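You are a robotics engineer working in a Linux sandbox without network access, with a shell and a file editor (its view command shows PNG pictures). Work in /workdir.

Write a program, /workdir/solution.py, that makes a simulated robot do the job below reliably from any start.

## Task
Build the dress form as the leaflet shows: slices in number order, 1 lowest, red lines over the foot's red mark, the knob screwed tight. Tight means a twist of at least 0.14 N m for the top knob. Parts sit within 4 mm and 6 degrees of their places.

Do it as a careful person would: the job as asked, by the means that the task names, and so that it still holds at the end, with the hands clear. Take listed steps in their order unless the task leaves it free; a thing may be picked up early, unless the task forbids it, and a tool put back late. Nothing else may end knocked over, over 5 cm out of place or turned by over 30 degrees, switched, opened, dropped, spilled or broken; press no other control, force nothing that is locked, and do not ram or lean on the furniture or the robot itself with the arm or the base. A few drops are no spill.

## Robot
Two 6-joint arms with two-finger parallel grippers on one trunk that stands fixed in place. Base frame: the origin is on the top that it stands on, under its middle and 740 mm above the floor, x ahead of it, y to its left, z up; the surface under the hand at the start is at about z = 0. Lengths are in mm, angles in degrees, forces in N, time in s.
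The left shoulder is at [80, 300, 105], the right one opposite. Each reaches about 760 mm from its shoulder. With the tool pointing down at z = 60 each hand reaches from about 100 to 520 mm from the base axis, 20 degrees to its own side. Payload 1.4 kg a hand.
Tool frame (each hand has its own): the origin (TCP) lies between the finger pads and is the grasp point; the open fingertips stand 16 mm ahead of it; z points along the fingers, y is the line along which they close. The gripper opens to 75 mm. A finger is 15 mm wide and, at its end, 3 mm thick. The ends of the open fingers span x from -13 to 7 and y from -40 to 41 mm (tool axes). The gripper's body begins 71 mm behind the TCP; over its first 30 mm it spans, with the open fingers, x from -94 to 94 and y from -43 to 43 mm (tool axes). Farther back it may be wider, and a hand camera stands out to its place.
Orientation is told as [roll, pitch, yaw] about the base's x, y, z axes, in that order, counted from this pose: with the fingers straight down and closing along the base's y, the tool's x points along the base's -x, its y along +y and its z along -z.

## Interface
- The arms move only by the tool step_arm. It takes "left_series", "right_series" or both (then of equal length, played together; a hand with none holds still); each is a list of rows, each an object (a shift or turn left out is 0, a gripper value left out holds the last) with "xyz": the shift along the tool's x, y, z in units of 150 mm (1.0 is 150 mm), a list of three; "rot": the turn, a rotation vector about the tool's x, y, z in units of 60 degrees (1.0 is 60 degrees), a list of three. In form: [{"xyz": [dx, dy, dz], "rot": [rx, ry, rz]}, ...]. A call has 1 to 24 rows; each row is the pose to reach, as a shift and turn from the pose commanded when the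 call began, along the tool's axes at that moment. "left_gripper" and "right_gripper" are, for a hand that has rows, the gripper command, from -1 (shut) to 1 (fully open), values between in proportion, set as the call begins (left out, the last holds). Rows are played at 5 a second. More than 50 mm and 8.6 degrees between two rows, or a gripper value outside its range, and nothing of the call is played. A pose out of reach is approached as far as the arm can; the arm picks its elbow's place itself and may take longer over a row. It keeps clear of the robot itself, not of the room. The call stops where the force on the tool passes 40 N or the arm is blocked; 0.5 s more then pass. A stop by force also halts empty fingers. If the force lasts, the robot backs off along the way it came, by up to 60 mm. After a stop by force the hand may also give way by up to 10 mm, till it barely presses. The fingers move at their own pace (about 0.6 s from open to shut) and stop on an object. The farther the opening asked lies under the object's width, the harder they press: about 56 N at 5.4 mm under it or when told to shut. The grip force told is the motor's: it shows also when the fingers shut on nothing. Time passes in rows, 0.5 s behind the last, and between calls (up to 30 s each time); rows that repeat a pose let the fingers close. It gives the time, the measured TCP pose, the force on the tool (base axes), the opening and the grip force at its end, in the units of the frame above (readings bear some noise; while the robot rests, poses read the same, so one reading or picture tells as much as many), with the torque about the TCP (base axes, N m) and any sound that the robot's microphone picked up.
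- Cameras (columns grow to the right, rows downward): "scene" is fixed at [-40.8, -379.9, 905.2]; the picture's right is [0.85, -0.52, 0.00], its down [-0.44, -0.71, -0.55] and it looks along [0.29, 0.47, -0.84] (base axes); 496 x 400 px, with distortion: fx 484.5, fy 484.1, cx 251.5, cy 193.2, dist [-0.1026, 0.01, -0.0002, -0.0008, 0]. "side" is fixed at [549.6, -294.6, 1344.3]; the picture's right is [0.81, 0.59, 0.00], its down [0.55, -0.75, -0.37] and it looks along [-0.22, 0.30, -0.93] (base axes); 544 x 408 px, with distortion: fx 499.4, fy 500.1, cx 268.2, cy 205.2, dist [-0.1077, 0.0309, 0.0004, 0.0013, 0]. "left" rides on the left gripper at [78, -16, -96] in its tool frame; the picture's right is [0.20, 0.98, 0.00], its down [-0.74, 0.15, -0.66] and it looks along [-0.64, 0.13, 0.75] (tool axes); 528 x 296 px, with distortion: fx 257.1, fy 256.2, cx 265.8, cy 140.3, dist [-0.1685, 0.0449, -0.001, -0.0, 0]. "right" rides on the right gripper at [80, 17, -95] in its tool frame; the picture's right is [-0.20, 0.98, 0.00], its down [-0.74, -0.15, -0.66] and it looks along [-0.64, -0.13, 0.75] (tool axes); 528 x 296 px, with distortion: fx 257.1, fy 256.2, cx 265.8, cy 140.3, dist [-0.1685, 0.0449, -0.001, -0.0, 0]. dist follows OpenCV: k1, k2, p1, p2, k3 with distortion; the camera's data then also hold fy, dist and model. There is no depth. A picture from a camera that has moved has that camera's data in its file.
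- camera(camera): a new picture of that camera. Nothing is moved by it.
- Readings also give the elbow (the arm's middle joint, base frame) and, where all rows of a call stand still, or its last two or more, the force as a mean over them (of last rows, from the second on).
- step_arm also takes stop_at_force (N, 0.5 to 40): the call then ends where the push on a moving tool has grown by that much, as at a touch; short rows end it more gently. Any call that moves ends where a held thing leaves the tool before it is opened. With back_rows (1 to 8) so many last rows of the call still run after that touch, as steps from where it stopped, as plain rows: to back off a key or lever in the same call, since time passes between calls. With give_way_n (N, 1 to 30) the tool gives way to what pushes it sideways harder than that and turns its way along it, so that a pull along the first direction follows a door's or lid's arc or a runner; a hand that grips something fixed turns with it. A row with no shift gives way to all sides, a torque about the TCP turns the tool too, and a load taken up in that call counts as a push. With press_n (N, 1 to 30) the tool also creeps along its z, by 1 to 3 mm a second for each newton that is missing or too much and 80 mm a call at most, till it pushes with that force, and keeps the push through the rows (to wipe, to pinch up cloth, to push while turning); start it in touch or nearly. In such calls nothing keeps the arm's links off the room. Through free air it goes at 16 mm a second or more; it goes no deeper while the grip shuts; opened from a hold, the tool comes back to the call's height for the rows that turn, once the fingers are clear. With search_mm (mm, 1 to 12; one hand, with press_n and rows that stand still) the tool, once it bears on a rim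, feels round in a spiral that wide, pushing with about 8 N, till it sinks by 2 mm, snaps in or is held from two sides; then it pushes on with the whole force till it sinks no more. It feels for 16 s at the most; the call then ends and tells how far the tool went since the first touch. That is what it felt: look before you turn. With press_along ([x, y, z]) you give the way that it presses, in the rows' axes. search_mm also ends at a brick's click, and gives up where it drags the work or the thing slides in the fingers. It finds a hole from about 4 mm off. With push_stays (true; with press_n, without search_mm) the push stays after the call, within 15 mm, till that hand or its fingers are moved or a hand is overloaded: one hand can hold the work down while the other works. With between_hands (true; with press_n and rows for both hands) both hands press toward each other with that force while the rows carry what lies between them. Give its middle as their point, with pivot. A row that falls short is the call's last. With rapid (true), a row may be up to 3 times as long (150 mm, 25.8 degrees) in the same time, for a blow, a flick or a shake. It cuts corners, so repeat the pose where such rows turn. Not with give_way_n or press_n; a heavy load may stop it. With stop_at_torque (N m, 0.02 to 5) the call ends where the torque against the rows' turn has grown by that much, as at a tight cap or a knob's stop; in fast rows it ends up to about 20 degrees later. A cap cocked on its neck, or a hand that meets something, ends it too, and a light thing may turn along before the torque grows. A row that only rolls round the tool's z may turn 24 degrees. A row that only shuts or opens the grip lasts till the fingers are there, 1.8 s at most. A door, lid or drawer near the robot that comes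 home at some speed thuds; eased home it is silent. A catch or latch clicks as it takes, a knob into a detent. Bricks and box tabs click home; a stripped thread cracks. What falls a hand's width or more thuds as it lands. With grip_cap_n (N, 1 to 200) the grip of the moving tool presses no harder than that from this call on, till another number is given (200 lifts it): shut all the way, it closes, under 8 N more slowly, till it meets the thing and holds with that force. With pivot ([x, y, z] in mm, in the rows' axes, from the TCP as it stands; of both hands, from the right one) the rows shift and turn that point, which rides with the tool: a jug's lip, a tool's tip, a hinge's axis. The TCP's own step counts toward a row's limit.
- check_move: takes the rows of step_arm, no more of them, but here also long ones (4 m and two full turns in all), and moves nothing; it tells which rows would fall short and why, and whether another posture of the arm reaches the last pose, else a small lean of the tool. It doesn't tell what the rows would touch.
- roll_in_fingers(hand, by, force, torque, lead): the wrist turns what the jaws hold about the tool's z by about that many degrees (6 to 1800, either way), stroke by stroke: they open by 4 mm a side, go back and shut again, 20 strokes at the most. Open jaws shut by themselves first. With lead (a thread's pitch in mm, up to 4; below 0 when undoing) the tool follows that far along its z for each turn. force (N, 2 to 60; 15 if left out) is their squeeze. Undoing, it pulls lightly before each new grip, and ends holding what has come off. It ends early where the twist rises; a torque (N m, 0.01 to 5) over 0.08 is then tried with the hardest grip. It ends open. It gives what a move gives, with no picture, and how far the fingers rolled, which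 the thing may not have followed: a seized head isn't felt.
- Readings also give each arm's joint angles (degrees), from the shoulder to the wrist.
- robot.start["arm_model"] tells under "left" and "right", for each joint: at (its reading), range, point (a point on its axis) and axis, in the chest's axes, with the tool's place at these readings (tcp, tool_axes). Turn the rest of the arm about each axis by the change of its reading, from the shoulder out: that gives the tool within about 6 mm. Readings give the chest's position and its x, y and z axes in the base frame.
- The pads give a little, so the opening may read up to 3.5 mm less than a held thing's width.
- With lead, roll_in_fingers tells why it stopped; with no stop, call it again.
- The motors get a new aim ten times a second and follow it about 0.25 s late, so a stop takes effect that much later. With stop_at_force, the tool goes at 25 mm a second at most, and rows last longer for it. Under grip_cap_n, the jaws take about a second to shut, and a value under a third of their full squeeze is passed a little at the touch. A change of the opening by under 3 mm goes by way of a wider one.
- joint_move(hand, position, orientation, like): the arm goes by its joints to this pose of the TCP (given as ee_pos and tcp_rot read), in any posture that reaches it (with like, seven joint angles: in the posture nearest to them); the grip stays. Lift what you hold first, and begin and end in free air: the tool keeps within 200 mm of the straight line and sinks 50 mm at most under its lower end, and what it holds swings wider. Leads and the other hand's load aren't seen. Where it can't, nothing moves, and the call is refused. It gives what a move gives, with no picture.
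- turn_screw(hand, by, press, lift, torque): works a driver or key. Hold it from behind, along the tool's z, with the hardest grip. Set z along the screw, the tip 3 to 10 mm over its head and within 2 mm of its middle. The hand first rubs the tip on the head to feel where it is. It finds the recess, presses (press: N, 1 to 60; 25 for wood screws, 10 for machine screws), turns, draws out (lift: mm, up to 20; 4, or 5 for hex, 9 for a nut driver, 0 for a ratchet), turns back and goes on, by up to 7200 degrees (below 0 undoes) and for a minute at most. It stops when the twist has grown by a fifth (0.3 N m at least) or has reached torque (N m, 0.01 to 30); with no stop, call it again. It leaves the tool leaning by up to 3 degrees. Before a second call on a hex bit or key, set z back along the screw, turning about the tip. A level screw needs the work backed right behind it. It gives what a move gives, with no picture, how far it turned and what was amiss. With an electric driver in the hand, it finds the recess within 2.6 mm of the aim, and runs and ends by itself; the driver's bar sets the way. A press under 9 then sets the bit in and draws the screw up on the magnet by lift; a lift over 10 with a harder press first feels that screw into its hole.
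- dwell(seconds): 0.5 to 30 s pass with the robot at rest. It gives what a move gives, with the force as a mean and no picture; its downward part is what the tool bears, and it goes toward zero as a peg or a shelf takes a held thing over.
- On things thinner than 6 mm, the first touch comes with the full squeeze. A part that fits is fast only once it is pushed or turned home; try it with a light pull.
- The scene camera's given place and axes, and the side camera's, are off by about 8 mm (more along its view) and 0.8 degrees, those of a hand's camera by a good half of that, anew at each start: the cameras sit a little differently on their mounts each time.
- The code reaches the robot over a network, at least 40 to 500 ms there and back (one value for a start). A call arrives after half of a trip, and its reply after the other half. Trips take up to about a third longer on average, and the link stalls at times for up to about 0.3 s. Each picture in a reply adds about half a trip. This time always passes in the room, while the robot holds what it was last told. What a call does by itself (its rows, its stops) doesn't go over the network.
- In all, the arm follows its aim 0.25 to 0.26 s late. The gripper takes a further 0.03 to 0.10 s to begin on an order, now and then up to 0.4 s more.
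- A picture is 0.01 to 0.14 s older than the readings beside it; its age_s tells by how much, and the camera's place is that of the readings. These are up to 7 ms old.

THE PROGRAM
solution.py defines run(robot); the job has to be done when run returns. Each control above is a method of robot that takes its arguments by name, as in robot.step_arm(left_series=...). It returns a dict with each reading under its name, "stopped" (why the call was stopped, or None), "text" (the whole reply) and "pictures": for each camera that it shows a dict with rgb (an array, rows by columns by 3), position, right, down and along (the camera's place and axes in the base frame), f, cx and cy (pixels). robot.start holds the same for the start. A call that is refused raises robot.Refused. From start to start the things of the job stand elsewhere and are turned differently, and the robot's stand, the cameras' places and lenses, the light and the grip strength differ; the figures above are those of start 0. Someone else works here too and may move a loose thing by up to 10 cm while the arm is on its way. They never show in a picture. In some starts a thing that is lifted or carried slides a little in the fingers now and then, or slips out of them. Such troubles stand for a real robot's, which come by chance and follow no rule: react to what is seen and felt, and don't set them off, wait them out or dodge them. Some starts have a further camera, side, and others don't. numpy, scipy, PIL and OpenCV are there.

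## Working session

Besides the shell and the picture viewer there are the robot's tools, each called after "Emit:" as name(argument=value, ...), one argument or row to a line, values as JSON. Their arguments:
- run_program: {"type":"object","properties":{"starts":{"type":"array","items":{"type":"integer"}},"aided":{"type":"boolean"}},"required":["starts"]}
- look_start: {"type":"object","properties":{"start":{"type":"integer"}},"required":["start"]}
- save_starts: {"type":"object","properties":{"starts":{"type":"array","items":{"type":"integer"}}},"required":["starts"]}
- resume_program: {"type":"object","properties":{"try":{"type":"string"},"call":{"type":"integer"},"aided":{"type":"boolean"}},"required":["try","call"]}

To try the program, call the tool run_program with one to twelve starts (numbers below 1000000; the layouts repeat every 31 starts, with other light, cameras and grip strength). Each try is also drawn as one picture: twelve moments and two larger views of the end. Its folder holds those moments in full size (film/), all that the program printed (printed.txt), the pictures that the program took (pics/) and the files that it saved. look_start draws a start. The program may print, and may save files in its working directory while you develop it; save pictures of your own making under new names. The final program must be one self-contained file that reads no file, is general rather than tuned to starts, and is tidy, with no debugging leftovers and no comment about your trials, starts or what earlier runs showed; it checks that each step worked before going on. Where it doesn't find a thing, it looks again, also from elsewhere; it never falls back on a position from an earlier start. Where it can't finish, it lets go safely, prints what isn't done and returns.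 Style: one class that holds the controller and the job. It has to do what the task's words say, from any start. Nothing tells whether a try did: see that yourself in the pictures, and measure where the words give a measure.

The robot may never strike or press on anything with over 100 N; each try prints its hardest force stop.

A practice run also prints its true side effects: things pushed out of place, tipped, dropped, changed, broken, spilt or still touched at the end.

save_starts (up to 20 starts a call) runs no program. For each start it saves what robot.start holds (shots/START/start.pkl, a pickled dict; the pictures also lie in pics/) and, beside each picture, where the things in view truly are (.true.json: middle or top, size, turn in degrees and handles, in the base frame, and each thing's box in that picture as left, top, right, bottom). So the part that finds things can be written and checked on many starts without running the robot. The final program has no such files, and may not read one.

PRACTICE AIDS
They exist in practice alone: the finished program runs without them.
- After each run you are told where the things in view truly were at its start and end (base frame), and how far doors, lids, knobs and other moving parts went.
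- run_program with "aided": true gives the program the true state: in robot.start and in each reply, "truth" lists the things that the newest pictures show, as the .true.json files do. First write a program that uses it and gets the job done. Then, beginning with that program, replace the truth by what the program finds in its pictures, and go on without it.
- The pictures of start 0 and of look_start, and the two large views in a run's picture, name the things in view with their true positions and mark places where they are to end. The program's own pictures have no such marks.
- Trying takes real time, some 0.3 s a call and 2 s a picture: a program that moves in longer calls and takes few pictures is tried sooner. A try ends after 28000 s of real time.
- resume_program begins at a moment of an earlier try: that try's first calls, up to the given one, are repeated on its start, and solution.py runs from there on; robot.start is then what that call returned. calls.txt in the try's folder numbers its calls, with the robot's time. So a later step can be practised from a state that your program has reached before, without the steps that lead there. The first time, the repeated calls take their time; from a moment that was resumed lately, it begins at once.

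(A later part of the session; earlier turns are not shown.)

```bash
cd /workdir && cat src/d_see.py
```

```text
    # ---------------------------------------------------------------- the filter

    def start_filter(self):
        """The state holds both arms' errors, then x, y and yaw of each thing."""
        count = len(ARM_ERRORS)
        self.slots = {hand: np.arange(count) + count * k for k, hand in enumerate(SIDE)}
        self.slots.update({name: np.arange(3) + 2 * count + 3 * k for k, name in enumerate(THINGS)})
        self.state = np.zeros(2 * count + 3 * len(THINGS))
        self.spread = np.eye(len(self.state))
        self.mount, self.posture = {}, {}
        for hand in SIDE:
            point, axes = self.read_pose(hand)
            place, turn = self.given_pose(self.reading["pictures"][hand])
            self.mount[hand] = (place - point) @ axes, axes.T @ turn
            self.posture[hand] = self.joints(hand)
            # The readings are about right near the rest pose, so the base's shift offsets the joints' there.
            q = self.nominal_joints(hand, np.array([400, 300 * SIDE[hand], 120]), FINGERS_DOWN)
            mix = np.diag(ARM_ERRORS)
            mix[12:15, :6] = (self.chain(hand, q)[0] - self.chain(hand, q + np.diag(ARM_ERRORS[:6]))[0]).T
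            self.spread[np.ix_(self.slots[hand], self.slots[hand])] = mix @ mix.T

    def errors(self, hand):
        return self.state[self.slots[hand]]

    def place(self, name):
        """Where a thing's base is, and its axes."""
        x, y, yaw = self.state[self.slots[name]]
        return np.array([x, y, 0]), rot(2, yaw)

    def put(self, name, place, doubt):
        """Gives a thing a new x, y and yaw, good to so many mm and degrees."""
        slots = self.slots[name]
        self.state[slots] = place
        self.spread[slots] = self.spread[:, slots] = 0
        self.spread[slots, slots] = np.square(doubt)
        self.known.add(name)

    def fade(self, hand, q):
        """Forgets the errors that held only near the arm's last posture."""
        slots = self.slots[hand][-6:]
        kept = np.exp(-length(q - self.posture[hand]) / 40)
        self.posture[hand] = q
        self.state[slots] *= kept
        self.spread[slots] *= kept
        self.spread[:, slots] *= kept
        self.spread[slots, slots] += (1 - kept ** 2) * ARM_ERRORS[-6:] ** 2

    def camera_mount(self, hand, errors=None):
        errors = self.errors(hand) if errors is None else errors
        place, turn = self.mount[hand]
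        return place + errors[..., 6:9], from_rotvec(errors[..., 9:12]) @ turn

    def camera_pose(self, view, errors=None):
        point, axes = self.true_chain(view.hand, view.q, errors, view.way)[:2]
        place, turn = self.camera_mount(view.hand, errors)
        return point + apply(axes, place), axes @ turn

    def relative(self, view, name):
        """Pose of a thing or of the tool in the camera's frame, and how it changes with the state."""
        on_foot = name in ["tool", "rod"] + self.stacked
        slots = np.r_[self.slots[view.hand], self.slots["foot" if on_foot else name]]
        states = self.state[slots] + 1e-3 * np.eye(len(slots) + 1, len(slots), -1)
        if name == "tool":
            camera, turn = self.camera_mount(view.hand, states[:, :-3])
            points, axes = apply(inverse(turn), -camera), inverse(turn)
        else:
            height = ROD_TOP if name == "rod" else self.seat(name) if on_foot else 0
            camera, turn = self.camera_pose(view, states[:, :-3])
            points = apply(inverse(turn), states[:, -3:] * [1, 1, 0] + height * UP - camera)
            axes = inverse(turn) @ rot(2, states[:, -1])
        jacobian = np.zeros((6, len(self.state)))
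        jacobian[:, slots] = 1e3 * np.c_[points[1:] - points[0], to_rotvec(axes[1:] @ axes[0].T)].T
        return points[0], axes[0], jacobian

    def learn(self, jacobian, found, floor):
        """Kalman update with a fit's information; floor is the spread that no count of edges can beat."""
        shared = self.spread @ jacobian.T
        gain = shared @ np.linalg.inv(np.eye(6) + found.information @ (jacobian @ shared + floor))
        self.state += gain @ found.pull
        self.spread -= gain @ found.information @ shared.T
        self.spread = (self.spread + self.spread.T) / 2

    # ---------------------------------------------------------------- pictures

    @staticmethod
    def given_pose(picture):
        turn = Rotation.from_matrix(np.array([picture["right"], picture["down"], picture["along"]]).T)
        return np.array(picture["position"], float), turn.as_matrix()

    @staticmethod
    def project(view, points):
        """Pixels of points in the camera's frame; those far out of sight land far outside the picture."""
        lens = view.picture
        k1, k2, p1, p2, k3 = lens["dist"]
        x, y = np.moveaxis(np.clip(points[..., :2] / np.maximum(points[..., 2:], 1), -2, 2), -1, 0)
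        r = x * x + y * y
        bend = 1 + np.minimum(r, 2.2) * (k1 + np.minimum(r, 2.2) * (k2 + r * k3))
        return np.stack([lens["f"] * (x * bend + 2 * p1 * x * y + p2 * (r + 2 * x * x)) + lens["cx"],
                         lens["fy"] * (y * bend + p1 * (r + 2 * y * y) + 2 * p2 * x * y) + lens["cy"]], -1)

    @staticmethod
    def sample(image, pixels, outside=0):
        grid = pixels.reshape(-1, pixels.shape[-2], 2).astype(np.float32)
        values = cv2.remap(image, grid, None, cv2.INTER_LINEAR, borderValue=(outside,) * 4)
        return values.reshape(pixels.shape[:-1] + image.shape[2:])

    def look(self, hand):
        """A new picture of a hand's camera, with its edge directions and the depth of the hand in it."""
        picture = self.robot.camera(camera=hand)["pictures"][hand]
        place, turn = self.given_pose(picture)
        axes = turn @ self.mount[hand][1].T
        view = SimpleNamespace(hand=hand, picture=picture, way=self.way[hand].copy(), opening=self.opening(hand),
                               q=self.nominal_joints(hand, place - axes @ self.mount[hand][0], axes),
                               light=picture["rgb"].astype(np.float32) / 255)
        tone = cv2.GaussianBlur(np.log(view.light + 0.08), (0, 0), 0.7)
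        dy, dx = np.gradient(tone, axis=(0, 1))
        power = (dx * dx + dy * dy).mean(-1) + 0.018 ** 2
        view.directions = np.dstack([(dx * dx - dy * dy).mean(-1) / power, 2 * (dx * dy).mean(-1) / power,
                                     dx.mean(-1) / np.sqrt(power), dy.mean(-1) / np.sqrt(power)])
        view.hand_depth = np.full(power.shape, 1e4, np.float32)
        view.hand_depth[-62:, 85:450] = 1
        point, axes, _ = self.relative(view, "tool")
        self.draw(view, view.hand_depth, self.fingers(view.opening), point, axes)
        view.finger_depth, held = view.hand_depth.copy(), self.held[hand]
        if held:
            self.draw(view, view.hand_depth, self.shapes[held.name], held.point, held.axes)
        return view

    def fingers(self, opening):
        return self.joined([(self.shapes["finger", side], [0, side * opening / 2, 0]) for side in (1, -1)])

    @staticmethod
    def joined(pieces):
        """One shape out of shapes and their shifts."""
        ends = np.array([1, 1, 0, 0])[:, None]
        return SimpleNamespace(faces=np.concatenate([shape.faces + shift for shape, shift in pieces]),
                               normals=np.concatenate([shape.normals for shape, _ in pieces]),
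                               edges=np.concatenate([shape.edges + ends * shift for shape, shift in pieces]),
                               kinds=np.concatenate([shape.kinds for shape, _ in pieces]))

    def draw(self, view, depth, shape, point, axes):
        """Enters a shape, posed in the camera's frame, in a depth map."""
        faces = point + shape.faces @ axes.T
        faces = faces[((shape.normals @ axes.T * faces[:, 0]).sum(-1) < 0) & (faces[..., 2].min(1) > 15)]
        far = faces[..., 2].max(1)
        corners = np.round(8 * self.project(view, faces)).astype(np.int32)
        layer = np.full_like(depth, 1e4)
        for face in np.argsort(-far):
            cv2.fillConvexPoly(layer, corners[face], float(far[face]), cv2.LINE_8, 3)
        return np.minimum(depth, layer, out=depth)

    def visible_edges(self, view, shape, point, axes, cover):
        """The edges in sight: pixel, direction across, weight, whether dark on that side, motion with the pose."""
        edges = shape.edges @ axes.T
        facing = (edges[:, 2:] * (point + edges[:, :1])).sum(-1) < 0
        shown = (facing[:, 0] != facing[:, 1]) | (facing[:, 0] & (shape.kinds > 0))
        ends, marked = point + edges[shown, :2], shape.kinds[shown] == 2
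        middle = ends.mean(1)
        pixels = self.project(view, middle)
        run = np.diff(self.project(view, ends), axis=1)[:, 0]
        own = cv2.dilate(self.draw(view, np.full_like(cover, 1e4), shape, point, axes), np.ones((3, 3)))
        depth = np.minimum(own, cv2.erode(cover, np.ones((5, 5)), borderValue=0))
        column, row = np.clip(np.round(pixels), 0, np.array(depth.shape[::-1]) - 1).astype(int).T
        seen = (depth[row, column] > middle[:, 2] - 1) & (middle[:, 2] > 30)
        steps = np.concatenate([np.broadcast_to(np.eye(3), (len(middle), 3, 3)),
                                np.radians(np.cross(np.eye(3), (middle - point)[:, None]))], 1)
        motion = (self.project(view, middle[:, None] + 0.01 * steps) - pixels[:, None]) / 0.01
        weight = np.minimum(length(run) / 3, 1.5)
        return SimpleNamespace(pixels=pixels[seen], across=unit(run[seen, ::-1] * [1, -1]), weight=weight[seen],
                               marked=marked[seen], motion=motion[seen], share=weight[seen].sum() / (weight.sum() + 1))

    def agreement(self, view, edges, changes):
        """How well the picture's edges follow these after each change of pose, from about 0 to 1."""
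        x, y = edges.across.T
        wanted = np.where(edges.marked, [0 * x, 0 * x, -x, -y], [x * x - y * y, 2 * x * y, 0 * x, 0 * x]) * edges.weight
        found = self.sample(view.directions, edges.pixels + np.tensordot(changes, edges.motion, (1, 1)))
        return found.reshape(len(changes), -1) @ wanted.T.ravel().astype(np.float32) / edges.weight.sum()

    def edge_offsets(self, view, edges, change, reach):
        """For each edge, how far across it the picture has one, and how clear that is."""
        steps = np.arange(-8, 8.1, 0.5)
        expected = (change @ edges.motion)
        lines = (edges.pixels + expected)[:, None] + steps[:, None] * edges.across[:, None]
        along = (edges.across[:, ::-1] * [1, -1])[:, None]
        light = sum(self.sample(view.light, lines + k * along) for k in (-1, 0, 1)) / 3
        slope = ndimage.gaussian_filter1d(light, 1.2, axis=1, order=1) * 2
        size = length(slope)
        contrast = size / (length(light) + 0.15)
        peak = (size >= np.roll(size, 1, 1)) & (size > np.roll(size, -1, 1)) & (np.abs(steps) < 7)
        peak &= ~edges.marked[:, None] | (slope.sum(-1) < 0)
        clear = peak * contrast ** 2 / (contrast ** 2 + 0.025 ** 2)
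        best = np.clip(np.argmax(clear * np.exp(-(steps / reach) ** 2 / 2), 1), 1, len(steps) - 2)
        rows = np.arange(len(best))
        before, top, after = (size[rows, best + k] for k in (-1, 0, 1))
        fine = np.clip((after - before) / (2 * (2 * top - before - after) + 1e-9), -0.5, 0.5)
        return steps[best] + fine / 2 + (expected * edges.across).sum(-1), clear[rows, best]

    def fit(self, view, shape, point, axes, spread, cover):
        """Moves a shape onto the picture's edges, from a pose with this spread. None if too little is in sight.

        The result has the pose, a score, and the picture's information and pull on a change of the given pose.
        """
        def edges_at(change):
            return self.visible_edges(view, shape, point + change[:3], from_rotvec(change[3:]) @ axes, cover)

        edges = edges_at(np.zeros(6))
        if edges.weight.sum() < 8:
            return None
        spread = spread + 1e-4 * np.eye(6)
        root, stiffness = np.linalg.cholesky(spread), np.linalg.inv(spread)
        tries = np.zeros((1, 6))
        for scale in (1.3, 0.4, 0.15):
            tries = np.vstack([tries, (tries[:, None] + scale * self.random.normal(size=(1, 500 // len(tries), 6)))
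                              .reshape(-1, 6)])
            tries = tries[np.argsort(0.004 * (tries ** 2).sum(-1) - self.agreement(view, edges, tries @ root.T))[:8]]
        change = root @ tries[0]
        for reach in (2.0, 1.3, 1.0):
            edges = edges_at(change)
            if edges.weight.sum() < 8:
                return None
            lever = apply(edges.motion, edges.across)
            offsets, clear = self.edge_offsets(view, edges, np.zeros(6), reach)
            offsets += lever @ change
            for _ in range(4):
                match = clear / (1 + ((offsets - lever @ change) / (0.6 * reach)) ** 2)
                weight = edges.weight * match / 0.6 ** 2
                information, pull = lever.T * weight @ lever, lever.T @ (weight * offsets)
                change = np.linalg.solve(information + stiffness, pull)
        return SimpleNamespace(point=point + change[:3], axes=from_rotvec(change[3:]) @ axes, change=change,
                               information=information, pull=pull, share=edges.share, edges=edges,
                               score=np.average(match, weights=edges.weight),
                               agreement=self.agreement(view, edges, np.zeros((1, 6)))[0])
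```

```bash
cd /workdir && cat src/e_find.py
```

```text
    # ---------------------------------------------------------------- finding things

    def observe(self, view, name):
        """Looks for a thing where it is believed to be and learns from it. Gives the fit, if it is in sight."""
        self.fade(view.hand, view.q)
        point, axes, jacobian = self.relative(view, name)
        if not (0.5 * length(point) < point[2] < 600 and length(self.project(view, point) - [264, 148]) < 290):
            return None
        if name == "rod":
            # Its shiny faces may vanish against the background, so they tell nothing sure about its yaw.
            jacobian[:, self.slots["foot"][2]] = 0
        floor = np.diag([0.15, 0.15, 0.2 + 0.004 * point[2], 0.7, 0.7, 0.7]) ** 2
        expected = jacobian @ self.spread @ jacobian.T + floor
        slack = np.diag([1, 1, 1, 0.3, 0.3, 0.3]) ** 2
        found = self.fit(view, self.shapes[name], point, axes, expected + slack, self.cover(view, name))
        if found is None or found.share < (0.55 if name in self.known - set(self.stacked) else 0.12):
            return None
        change = np.linalg.solve(np.linalg.inv(expected) + found.information, found.pull)
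        found.surprise = np.sqrt(change @ np.linalg.solve(expected, change))
        found.good = found.score > 0.4 and found.agreement > 0.4 and found.surprise < 6
        if found.good:
            self.learn(jacobian, found, floor)
        return found

    def observe_fingers(self, view):
        """Learns from the fingers' outline how the camera sits on the hand."""
        point, axes, jacobian = self.relative(view, "tool")
        floor = np.diag([0.3, 0.3, 0.8, 0.5, 0.5, 0.5]) ** 2
        cover = np.full_like(view.hand_depth, 1e4)
        cover[-80:] = 1
        found = self.fit(view, self.fingers(view.opening), point, axes, jacobian @ self.spread @ jacobian.T + floor, cover)
        if found and found.score > 0.5:
            self.learn(jacobian, found, floor)
        return found

    def cover(self, view, name):
        """Depth of what may hide a thing: the hand, its load, and the form as far as it is built."""
        depth = view.hand_depth.copy()
        for other in ["foot", "rod"] + self.stacked if "foot" in self.known else []:
            if other != name:
                self.draw(view, depth, self.shapes[other], *self.relative(view, other)[:2])
        return depth

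    def from_above(self, view, height, step):
        """A view laid out on a level plane, y growing with the row: colours, where they are valid, and the grid."""
        x, y = (np.arange(0, size, step, np.float32) + low for low, size in zip(ROOM_CORNER[:2], ROOM_SIZE))
        grid = np.dstack(np.broadcast_arrays(x, y[:, None], np.float32(height))).astype(np.float32)
        camera, turn = self.camera_pose(view)
        points = (grid - np.float32(camera)) @ np.float32(turn)
        pixels = self.project(view, points)
        free = np.float32(cv2.erode(view.hand_depth, np.ones((7, 7))) > 1e3)
        valid = (self.sample(free, pixels) > 0.99) & (length(points) < 2.6 * (camera[2] - height))
        colour = self.sample(view.light, pixels)
        colour[~valid] = np.median(view.light, (0, 1))
        return colour, valid, grid

    @staticmethod
    def peaks(response, count, apart):
        """Rows and columns of the highest local maxima."""
        row, column = np.nonzero((response == cv2.dilate(response, np.ones((apart, apart)))) & (response > 0))
        best = np.argsort(-response[row, column])[:count]
        return list(zip(row[best], column[best]))

    def spot_slices(self, view):
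        """The slices that a view shows, known by their marks: name, place, yaw and likeness."""
        colour, valid, grid = self.from_above(view, SLICE_HEIGHT, 1.5)
        detail = self.markings(colour)
        inner, outer = (cv2.GaussianBlur(colour[..., 0], (0, 0), size) for size in (1.7, 4))
        holes = (outer - inner) * outer
        spots = [(column + dx, row + dy) for row, column in self.peaks(holes * valid, 25, 5)
                 for dx in (-0.5, 0.0, 0.5) for dy in (-0.5, 0.0, 0.5)]
        if not spots:
            return []
        layers = cv2.split(detail)
        patches = np.array([np.dstack([cv2.getRectSubPix(layer, (65, 65), spot) for layer in layers]).ravel()
                            for spot in spots])
        patterns, weights = self.patterns
        likeness = patches @ patterns.T / np.sqrt(patches ** 2 @ weights.T + 1e-6)
        camera, turn = self.camera_pose(view)
        sightings = []
        while likeness.max() > 0.53:
            spot, pattern = np.unravel_index(np.argmax(likeness), likeness.shape)
            point = grid[0, 0] + np.r_[1.5 * np.array(spots[spot]), 0]
            sightings.append(SimpleNamespace(name=SLICES[pattern // 72], place=np.r_[point[:2], 5 * (pattern % 72)],
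                                             likeness=likeness.max(), view=view, ray=unit(point - camera) @ turn))
            likeness[length(np.array(spots) - spots[spot]) < 20] = 0
        return sightings

    def calibrate_roughly(self, views):
        """Fits the arms' errors and the slices' places to the rays along which the slices' holes were seen."""
        start, stiffness = self.state.copy(), np.linalg.inv(self.spread)
        for scales in ((60, 40, 25, 15, 10, 6), (10, 6, 4, 3)):
            sightings = [sighting for view in views for sighting in self.spot_slices(view)]
            for name in {sighting.name for sighting in sightings}:
                own = [sighting for sighting in sightings if sighting.name == name]
                places = np.array([sighting.place for sighting in own])
                support = (length(places[:, None, :2] - places[:, :2]) < 1.5 * scales[0]) @ [s.likeness ** 6 for s in own]
                self.put(name, places[np.argmax(support + [s.likeness / 100 for s in own])], 0)
                stiffness[self.slots[name][:2], self.slots[name][:2]] = 1e-4
                stiffness[self.slots[name][2], self.slots[name][2]] = 1 / 4 ** 2
                start[self.slots[name]] = self.state[self.slots[name]]
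            for scale in scales:
                information, pull = stiffness.copy(), stiffness @ (start - self.state)
                for sighting in sightings:
                    point, axes, jacobian = self.relative(sighting.view, sighting.name)
                    rim = SLICE_HEIGHT * axes[:, 2]
                    across = np.eye(3) - np.outer(sighting.ray, sighting.ray)
                    lever = across @ (jacobian[:3] + np.radians(np.cross(jacobian[3:].T, rim)).T)
                    miss = -across @ (point + rim)
                    weight = 1 / (1 + (length(miss) / scale) ** 2) ** 2 / (0.7 * scale) ** 2
                    information += weight * lever.T @ lever
                    pull += weight * lever.T @ miss
                self.state += np.linalg.solve(information, pull)
        self.spread = np.linalg.inv(information)

    def overhead(self, views):
        """The median of the views, laid out just above the table at 3 mm a pixel; also where that is valid."""
        colours, valid, grids = map(np.array, zip(*(self.from_above(view, 10, 3) for view in views)))
        middle = np.maximum(valid.sum(0) - 1, 0) // 2
        ranked = np.sort(colours + 9 * (~valid & valid.any(0))[..., None], 0)
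        return np.float32(np.take_along_axis(ranked, middle[None, ..., None], 0)[0]), valid.any(0), grids[0]

    @staticmethod
    def busyness(colour):
        """Near 0 where a view from above is as plain as the table, near 1 on outlines."""
        slope = np.square(np.gradient(np.log(colour + 0.08), axis=(0, 1))).sum((0, -1))
        return slope / (slope + 0.08 ** 2)

    def spot_turned(self, name, views, near):
        """Places with an outline of the thing's size and plain table round it, not far from the given points."""
        colour, valid, grid = self.overhead(views)
        busy = self.busyness(colour) * ndimage.binary_erosion(valid, iterations=2)
        beyond = 3 * np.hypot(*np.mgrid[-25:26, -25:26]) - self.shapes[name].radius
        rim, around = np.abs(beyond + 1) < 4, np.abs(beyond - 13) < 5
        response = cv2.filter2D(busy, -1, rim / rim.sum() - around / around.sum())
        response[length(grid[..., None, :2] - near).min(-1) > 260] = 0
        for other in self.known - set(self.stacked):
            response[length(grid[..., :2] - self.place(other)[0][:2]) < 0.8 * self.shapes[other].radius + 8] = 0
        return [np.r_[grid[spot][:2], 0] for spot in self.peaks(response, 10, 9)]

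    def mark_yaw(self, place, views):
        """The foot's yaw, by the redness round its top."""
        yaws = np.arange(0, 360, 3)
        ring = np.r_[place[:2], 0] + rot(2, yaws) @ np.mean(FOOT_MARK, 0)
        redness = 0
        for view in views:
            camera, turn = self.camera_pose(view)
            colour = self.sample(view.light, self.project(view, (ring - camera) @ turn))
            redness = redness + np.maximum(colour[:, 0] - 1.7 * colour[:, 1], 0)
        return yaws[np.argmax(ndimage.gaussian_filter1d(redness, 3, mode="wrap"))]

    def try_place(self, name, place, views):
        """How well the views bear out that a thing is at a place; the filter is left as it was."""
        saved = self.state.copy(), self.spread.copy(), dict(self.posture), set(self.known)
        self.put(name, place, [4, 4, 5])
        scores = []
        for view in sorted(views, key=lambda view: length(self.relative(view, name)[0])):
            found = self.observe(view, name)
            if found:
                scores.append(found.score * found.agreement * (1 if found.good else 0.5))
            if len(scores) == 5 or (len(scores) == 3 and max(scores) < 0.15):
                break
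        place = self.state[self.slots[name]]
        self.state, self.spread, self.posture, self.known = saved
        return sum(scores) / (len(scores) + 0.3), place

    def find(self, name, views, share=0.0):
        """Searches the views for a thing, which must score this share of what it first did. Tells if it was found."""
        self.known.discard(name)
        if name in SLICES:
            places = [seen.place for view in views for seen in self.spot_slices(view) if seen.name == name]
        else:
            places = self.spot_turned(name, views, np.array([self.place(known)[0][:2] for known in self.known]))
        if name == "foot":
            places = [np.r_[place[:2], self.mark_yaw(place, views)] for place in places]
        trials = [self.try_place(name, place, views) for place in places]
        score, place = max(trials, key=lambda trial: trial[0], default=(0, None))
        if score < max(0.25, share * self.first_scores.get(name, 0)):
            return False
        self.first_scores.setdefault(name, score)
        self.put(name, place, [2, 2, 4])
        for view in views:
            self.observe(view, name)
        return True

    def tall_points(self, views):
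        """Points on whatever stands up from the table, from features that two views share."""
        features = []
        for view in views:
            lens = view.picture
            keys, looks = cv2.SIFT_create(800).detectAndCompute(lens["rgb"], np.uint8(view.hand_depth > 1e3))
            if len(keys) > 10:
                matrix = np.array([[lens["f"], 0, lens["cx"]], [0, lens["fy"], lens["cy"]], [0, 0, 1]])
                flat = cv2.undistortPoints(cv2.KeyPoint_convert(keys), matrix, np.array(lens["dist"]))[:, 0]
                camera, turn = self.camera_pose(view)
                features.append((camera, unit(np.c_[flat, np.ones(len(flat))]) @ turn.T, unit(looks)))
        points = [np.zeros((0, 3))]
        for (camera, rays, looks), (camera2, rays2, looks2) in itertools.combinations(features, 2):
            unlike = 1 - looks @ looks2.T
            best, second = np.partition(unlike, 1, 1)[:, :2].T
            rays2 = rays2[unlike.argmin(1)]
            normal = np.cross(rays, rays2)
            depth = (np.cross(camera2 - camera, rays2) * normal).sum(-1) / (length(normal) ** 2 + 1e-9)
            met = (best < 0.5 * second) & (np.abs(unit(normal) @ (camera2 - camera)) < 2) & (length(normal) > 0.15)
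            points.append((camera + depth[:, None] * rays)[met & (depth > 100)])
        points = np.vstack(points)
        points = points[(points[:, 2] > 30) & (points[:, 2] < 290)]
        return points[cKDTree(points).query_ball_point(points, 30, return_length=True) > 3]

    def map_room(self, views):
        """Maps the free table, and the distance of every point from what else is there."""
        colour, valid, grid = self.overhead(views)
        beside = np.min([length(grid[..., :2] - [x, y]) - radius for x, y, radius, _ in self.posts()[len(ROBOT_POSTS):]], 0)
        colour = cv2.medianBlur(colour, 5)
        ratio = np.log((colour + 0.08) / (np.median(colour[(beside > 12) & (beside < 30)], 0) + 0.08))
        table = ((self.busyness(colour) < 0.6) & valid & (np.abs(ratio.mean(-1) + 0.2) < 0.47)
                 & (np.ptp(ratio, axis=-1) < 0.18) | (beside < 12))
        disc = np.hypot(*np.mgrid[-6:7, -6:7]) < 6.5
        regions = ndimage.label(ndimage.binary_erosion(table, disc))[0]
        table = ndimage.binary_dilation(np.isin(regions, regions[beside < 0]) & (regions > 0), disc)
        blobs = ndimage.label(~table)[0]
        table |= (np.bincount(blobs.ravel()) < 200)[blobs]
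        size = tuple(ROOM_SIZE[1::-1] // ROOM_CELL)
        self.table = cv2.resize(ndimage.distance_transform_edt(table).T * 3, size, interpolation=cv2.INTER_AREA)
        points = self.tall_points(views)
        points = points[length(np.abs(points[:, :2]) - [60, 300]) > 160]
        cells = np.clip((points[:, :2] - ROOM_CORNER[:2]) // ROOM_CELL, 0, np.array(size[::-1]) - 1).astype(int)
        heights = np.full(self.table.shape, 45.0)
        np.maximum.at(heights, tuple(cells.T), points[:, 2])
        crowded = ndimage.uniform_filter(np.float32(heights > 60), 7) > 0.15
        self.set_room(np.where((self.table < 2) | crowded & (heights > 60), ndimage.maximum_filter(heights, (3, 7)), -100))

    def set_room(self, heights):
        free = np.arange(0, ROOM_SIZE[2], ROOM_CELL) > heights[..., None]
        self.room = ROOM_CELL * (ndimage.distance_transform_edt(free) - 0.5)

    def posts(self, skip=()):
        """Upright cylinders round the arms' bases, the camera pole and the things: x, y, radius, height."""
        posts = list(ROBOT_POSTS)
        for name in sorted(self.known - set(skip) - {held.name for held in self.held.values() if held}):
            stacked = name in self.stacked
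            if stacked and "foot" in skip:
                continue
            shape, (point, axes) = self.shapes[name], self.place("foot" if stacked else name)
            top, width = shape.height + (self.seat(name) if stacked else 0), np.abs(shape.faces[..., 1]).max()
            if name == "foot":
                posts += [(*point[:2], shape.radius, 16), (*point[:2], 20, top), (*point[:2], 7, ROD_TOP)]
            else:
                posts += [(*(point + end * (shape.radius - width) * axes[:, 0])[:2], width + 1, top)
                          for end in ((-1, 0, 1) if name in SLICES else (0,))]
        return np.array(posts)

    def seat(self, name=None):
        """The height at which a part, or else the next one, sits on the rod."""
        below = self.stacked if name is None else PARTS[:PARTS.index(name)]
        return sum(self.shapes[part].height for part in ["foot"] + below)
```

```bash
cd /workdir && cat src/f_plan.py
```

```text
    # ---------------------------------------------------------------- planning

    def grip_line(self, name, turn):
        """A part's width between the pads when the hand heads so far from its yaw, and the middle of that width."""
        spans = self.shapes[name].spans[np.round(np.asarray(turn) / 5).astype(int) % 72]
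        return np.ptp(spans, axis=-1), spans.mean(-1)

    def open_for(self, name, turn=0):
        return min(np.max(self.grip_line(name, turn)[0]) + 18, FULL_OPEN)

    def grasp_pose(self, name, place, turn, tilt, height=0):
        """The tool's pose to grip a part at a place, heading so many degrees from the part's yaw."""
        yaw, turn, tilt, height = np.broadcast_arrays(place[..., 2], turn, tilt, height)
        axes = hand_axes(yaw + turn, tilt)
        tips = FINGER[-1, 0] * axes[..., 2, 2:] + FINGER[-1, 1:3] * axes[..., 2, :1]
        offset = np.stack([np.full(yaw.shape, -2.5), self.grip_line(name, turn)[1],
                           height + TIP_HEIGHTS.get(name, 2.0) - tips.min(-1)], -1)
        return place * [1, 1, 0] + apply(rot(2, yaw + turn), offset), axes

    def pick_margin(self, hand, name, place, turn, tilt):
        """The room to come in along the fingers, grip and lift a part; putting it down needs the same."""
        point, axes = self.grasp_pose(name, place, turn, tilt)
        back = -APPROACH * axes[..., 2]
        points = np.stack([point, point + back / 3, point + back, point + APPROACH * UP], -2)
        return self.margin(hand, points, axes[..., None, :, :], self.open_for(name, turn), [name])

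    def rod_margin(self, hand, name, foot, turn, tilt):
        """The room to bring a part over the rod and down it."""
        heights = np.array([ROD_TOP + 15, max(self.seat(name), ROD_TOP - 85)])
        points, axes = self.grasp_pose(name, foot[..., None, :], np.asarray(turn)[..., None],
                                       np.asarray(tilt)[..., None], heights)
        return self.margin(hand, points, axes, self.open_for(name), [name, "foot"])

    @staticmethod
    def turns(name, step=10):
        """A slice is gripped across its depth, a turned part from any side."""
        return np.arange(0, 360, 180 if name in SLICES else step)

    def rod_grasps(self, hand, name, places, foot, step=10):
        """Margins by place, turn and tilt of the grips with which a part can also go on the rod."""
        turns = self.turns(name, step)[:, None]
        at_rod = self.rod_margin(hand, name, foot, turns, ROD_TILTS)
        at_rod = at_rod if name in SLICES else at_rod.max(0)
        return np.minimum(self.pick_margin(hand, name, places[..., None, None, :], turns, ROD_TILTS), at_rod)

    def plan_grasp(self, name):
        """A turn and tilt for the building hand to take a part straight to the rod, if there is one."""
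        place, turns = self.state[self.slots[name]], self.turns(name)
        margins = self.rod_grasps(self.builder, name, place, self.state[self.slots["foot"]])
        aside = np.abs(wrap(place[2] + turns - self.radial(self.builder, place)))[:, None]
        turn, tilt = np.unravel_index(np.argmax(np.minimum(margins, 12) - aside / 60 - ROD_TILTS / 10), margins.shape)
        return (turns[turn], ROD_TILTS[tilt]) if margins[turn, tilt] > 2.5 else None

    def free_spots(self, name, gap):
        """Points on the table among the parts' places where a thing has this gap all round."""
        cells = np.argwhere(self.table > self.shapes[name].radius + 12)
        spots = ROOM_CORNER[:2] + ROOM_CELL * (cells + 0.5)
        posts = self.posts([name])
        posts[:, 2] += 35 * (posts[:, 3] > 100)
        free = (length(spots[:, None] - posts[:, :2]) - posts[:, 2]).min(1) > self.shapes[name].radius + gap
        return spots[free & (length(spots[:, None] - self.first_places).min(1) < 130)]

    def plan_move(self, name):
        """A hand, turn, tilt and new place for a part, from where the building hand can take it to the rod."""
        place = self.state[self.slots[name]]
        spots = self.free_spots(name, 12)
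        places = np.c_[spots[self.random.integers(len(spots), size=500)], self.random.uniform(0, 360, 500)]
        onward = self.rod_grasps(self.builder, name, places, self.state[self.slots["foot"]], 90).max((1, 2))
        best = np.argsort(-onward)[:max(60, (onward > 4).sum())]
        places, onward, grips, plans = places[best], onward[best], [], []
        for hand, turn in itertools.product(self.fit_hands(), range(0, 360, 15)):
            if self.grip_line(name, turn)[0] < FULL_OPEN - 8:
                skew = abs(wrap(2 * turn)) / 2 * (name in SLICES)
                margins = np.minimum(self.pick_margin(hand, name, place, turn, TABLE_TILTS), 10)
                worths = margins - 3 * (skew > 0) - skew / 45 - np.abs(TABLE_TILTS - 15) / 20
                grips += [(worths[k], margins[k], hand, turn, TABLE_TILTS[k]) for k in np.argsort(-worths)[:3]]
        for worth, margin, hand, turn, tilt in sorted(grips, reverse=True)[:12]:
            room = np.minimum(self.pick_margin(hand, name, places, turn, tilt), margin)
            worth = (worth - margin + room + np.minimum(onward, 10) - 20 * (room < min(margin, 2)) - 20 * (room < 2) - 8 * (onward < 4)
                     - length(places[:, :2] - place[:2]) / 100)
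            plans.append((worth.max(), room[np.argmax(worth)], hand, turn, tilt, places[np.argmax(worth)]))
        _, room, *plan = max(plans, key=lambda plan: plan[0])
        self.dev_room = room
        if room < -16:
            raise Trouble(f"no hand can get at the {name}")
        return plan

    def fit_hands(self):
        """The hands whose errors are known well enough to work with."""
        return [hand for hand in SIDE if np.sqrt(self.spread.diagonal()[self.slots[hand][3:6]]).max() < 1.5]

    def foot_grasp_pose(self, way, turn, tilt):
        """The tool's pose on the rod when the foot has changed its x, y and yaw and been lifted by so much."""
        foot = self.state[self.slots["foot"]] + way[..., :3]
        return foot * [1, 1, 0] + (FOOT_GRIP_HEIGHT + way[..., 3:]) * UP, hand_axes(foot[..., 2] + turn, tilt)

    def plan_foot_stroke(self, goal):
        """The grip on the rod that takes the foot nearest to its goal: hand, turn, tilt, and the foot's way.

        The way is a row of changes of x, y and yaw and of lifts. A grip may be skew: the rod turns to meet it.
        """
        foot = self.state[self.slots["foot"]]
        wanted, far = wrap(goal[2] - foot[2]), length((goal - foot)[:2])
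        turn, skew, tilt, swing, shift = (grid.ravel() for grid in np.meshgrid(
            range(0, 360, 90), [-20, 0, 20], [38, 46], np.r_[-80:81:10, wanted], [0, 1] if far > 10 else [0]))
        swing = np.where(swing == wanted, np.clip(wanted - skew, -80, 80), swing)
        shares = np.clip(np.linspace(-0.2, 1.2, 8), 0, 1)
        ways = np.dstack([np.outer(shift, shares)[..., None] * (goal - foot)[:2], skew[:, None] + np.outer(swing, shares),
                          np.outer(shift, [0] + 6 * [FOOT_LIFT] + [0])])
        points, axes = self.foot_grasp_pose(ways[:, [0, *range(8), 7]], turn[:, None], tilt[:, None])
        points[:, [0, -1]] -= APPROACH * axes[:, [0, -1], :, 2]
        gain = shift * (far + 30) - np.abs(wrap(wanted - skew - swing)) - np.abs(skew) / 2 - tilt / 8
        plans = []
        for hand in self.fit_hands():
            margins = self.margin(hand, points, axes, ROD_OPENING, ["foot"])
            worth = gain + 12 * np.minimum(margins, 5) - 30 * (hand != self.builder) + 3 * self.random.random(len(gain))
            best = np.argmax(worth)
            plans.append((worth[best], margins[best], hand, turn[best], tilt[best], ways[best]))
        _, room, *plan = max(plans, key=lambda plan: plan[0])
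        if room < 0:
            raise Trouble("no hand can get at the rod")
        return plan

    def plan_foot(self):
        """Chooses the building hand, and a place and yaw for the foot at which that hand can work the rod."""
        foot = self.state[self.slots["foot"]]
        spots = self.free_spots("foot", 10)
        passing = np.linspace(foot[:2], spots, 12)[..., None, :] - np.array(ROBOT_POSTS)[:, :2]
        spots = spots[(length(spots - foot[:2]) < 300) & (length(passing).min((0, 2)) > 115)]
        spots = np.vstack([foot[:2], spots[self.random.permutation(len(spots))[:80]]])
        moved = length(spots - foot[:2])[:, None]
        loose = [name for name in PARTS if name in self.known and name not in self.stacked]
        plans = []
        for hand in self.fit_hands():
            direct = {name: self.pick_margin(hand, name, self.state[self.slots[name]], self.turns(name, 30)[:, None],
                                             ROD_TILTS[1:3]).max(-1) > 3 for name in loose}
            facing = np.c_[spots, self.radial(hand, spots)]
            sweep = (self.rod_margin(hand, "knob", facing[:, None], np.arange(-40, 41, 10), ROD_TILTS[-1]) > 3).sum(1)
            for turn in (0, 180):
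                yaws = np.c_[np.full(len(spots), foot[2]), facing[:, 2:] - turn + np.array([-15, 0, 15])]
                places = np.dstack([np.repeat(spots[:, None], 4, 1), yaws])
                room = self.rod_margin(hand, SLICES[0], places[..., None, :], turn, ROD_TILTS[1:3])
                turned = np.abs(wrap(yaws - foot[2]))
                regrips = sum(not (ok[turn // 180] if name in SLICES else ok.any()) for name, ok in direct.items())
                worth = (2 * np.minimum(room, [4, 9]).mean(-1) + 1.5 * np.minimum(sweep, 7)[:, None] - regrips / 2
                         - 8 * (moved > 0) - moved / 80 - (turned > 0) - turned / 90)
                plans.append((worth.max(), hand, places.reshape(-1, 3)[np.argmax(worth)]))
        return max(plans, key=lambda plan: plan[0])[1:]

    def viewpoints(self, hand, target, distance, tilts):
        """Joint readings, with their headings, that show a point just beyond the fingertips."""
        heading, tilt = (grid.ravel() for grid in np.meshgrid(np.arange(-100, 101, 10), tilts))
        heading = heading + self.radial(hand, target)
        axes = hand_axes(heading, tilt)
        for share in (1, 0.85, 0.7):
            sight = self.mount[hand][0] + share * distance * np.array([-0.43, 0.1 * SIDE[hand], 0.897])
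            points = (target - apply(axes, sight))[:, None]
            good = (self.margin(hand, points, axes[:, None], FULL_OPEN) > 14) & (points[:, 0, 2] > 75)
            if good.sum() > 5:
                break
        return self.joints_for(hand, points[good, 0], axes[good]), heading[good]

    def knob_arc(self):
        """The tool's poses, clockwise round the knob, over the widest arc that the building hand can sweep."""
        foot = self.state[self.slots["foot"]]
        turns = self.radial(self.builder, foot) - foot[2] + np.arange(42, -43, -7)
        arcs = []
        for tilt in ROD_TILTS:
            runs = ndimage.label(self.rod_margin(self.builder, "knob", foot, turns, tilt) > 2)[0]
            arcs += [(turns[runs == run], tilt) for run in range(1, runs.max() + 1)]
        turns, tilt = max(arcs, key=lambda arc: len(arc[0]), default=([], 0))
        if len(turns) < 3:
            raise Trouble("the hand has no room to turn the knob")
        return self.grasp_pose("knob", foot, turns, tilt, self.seat("knob") + 2)
```

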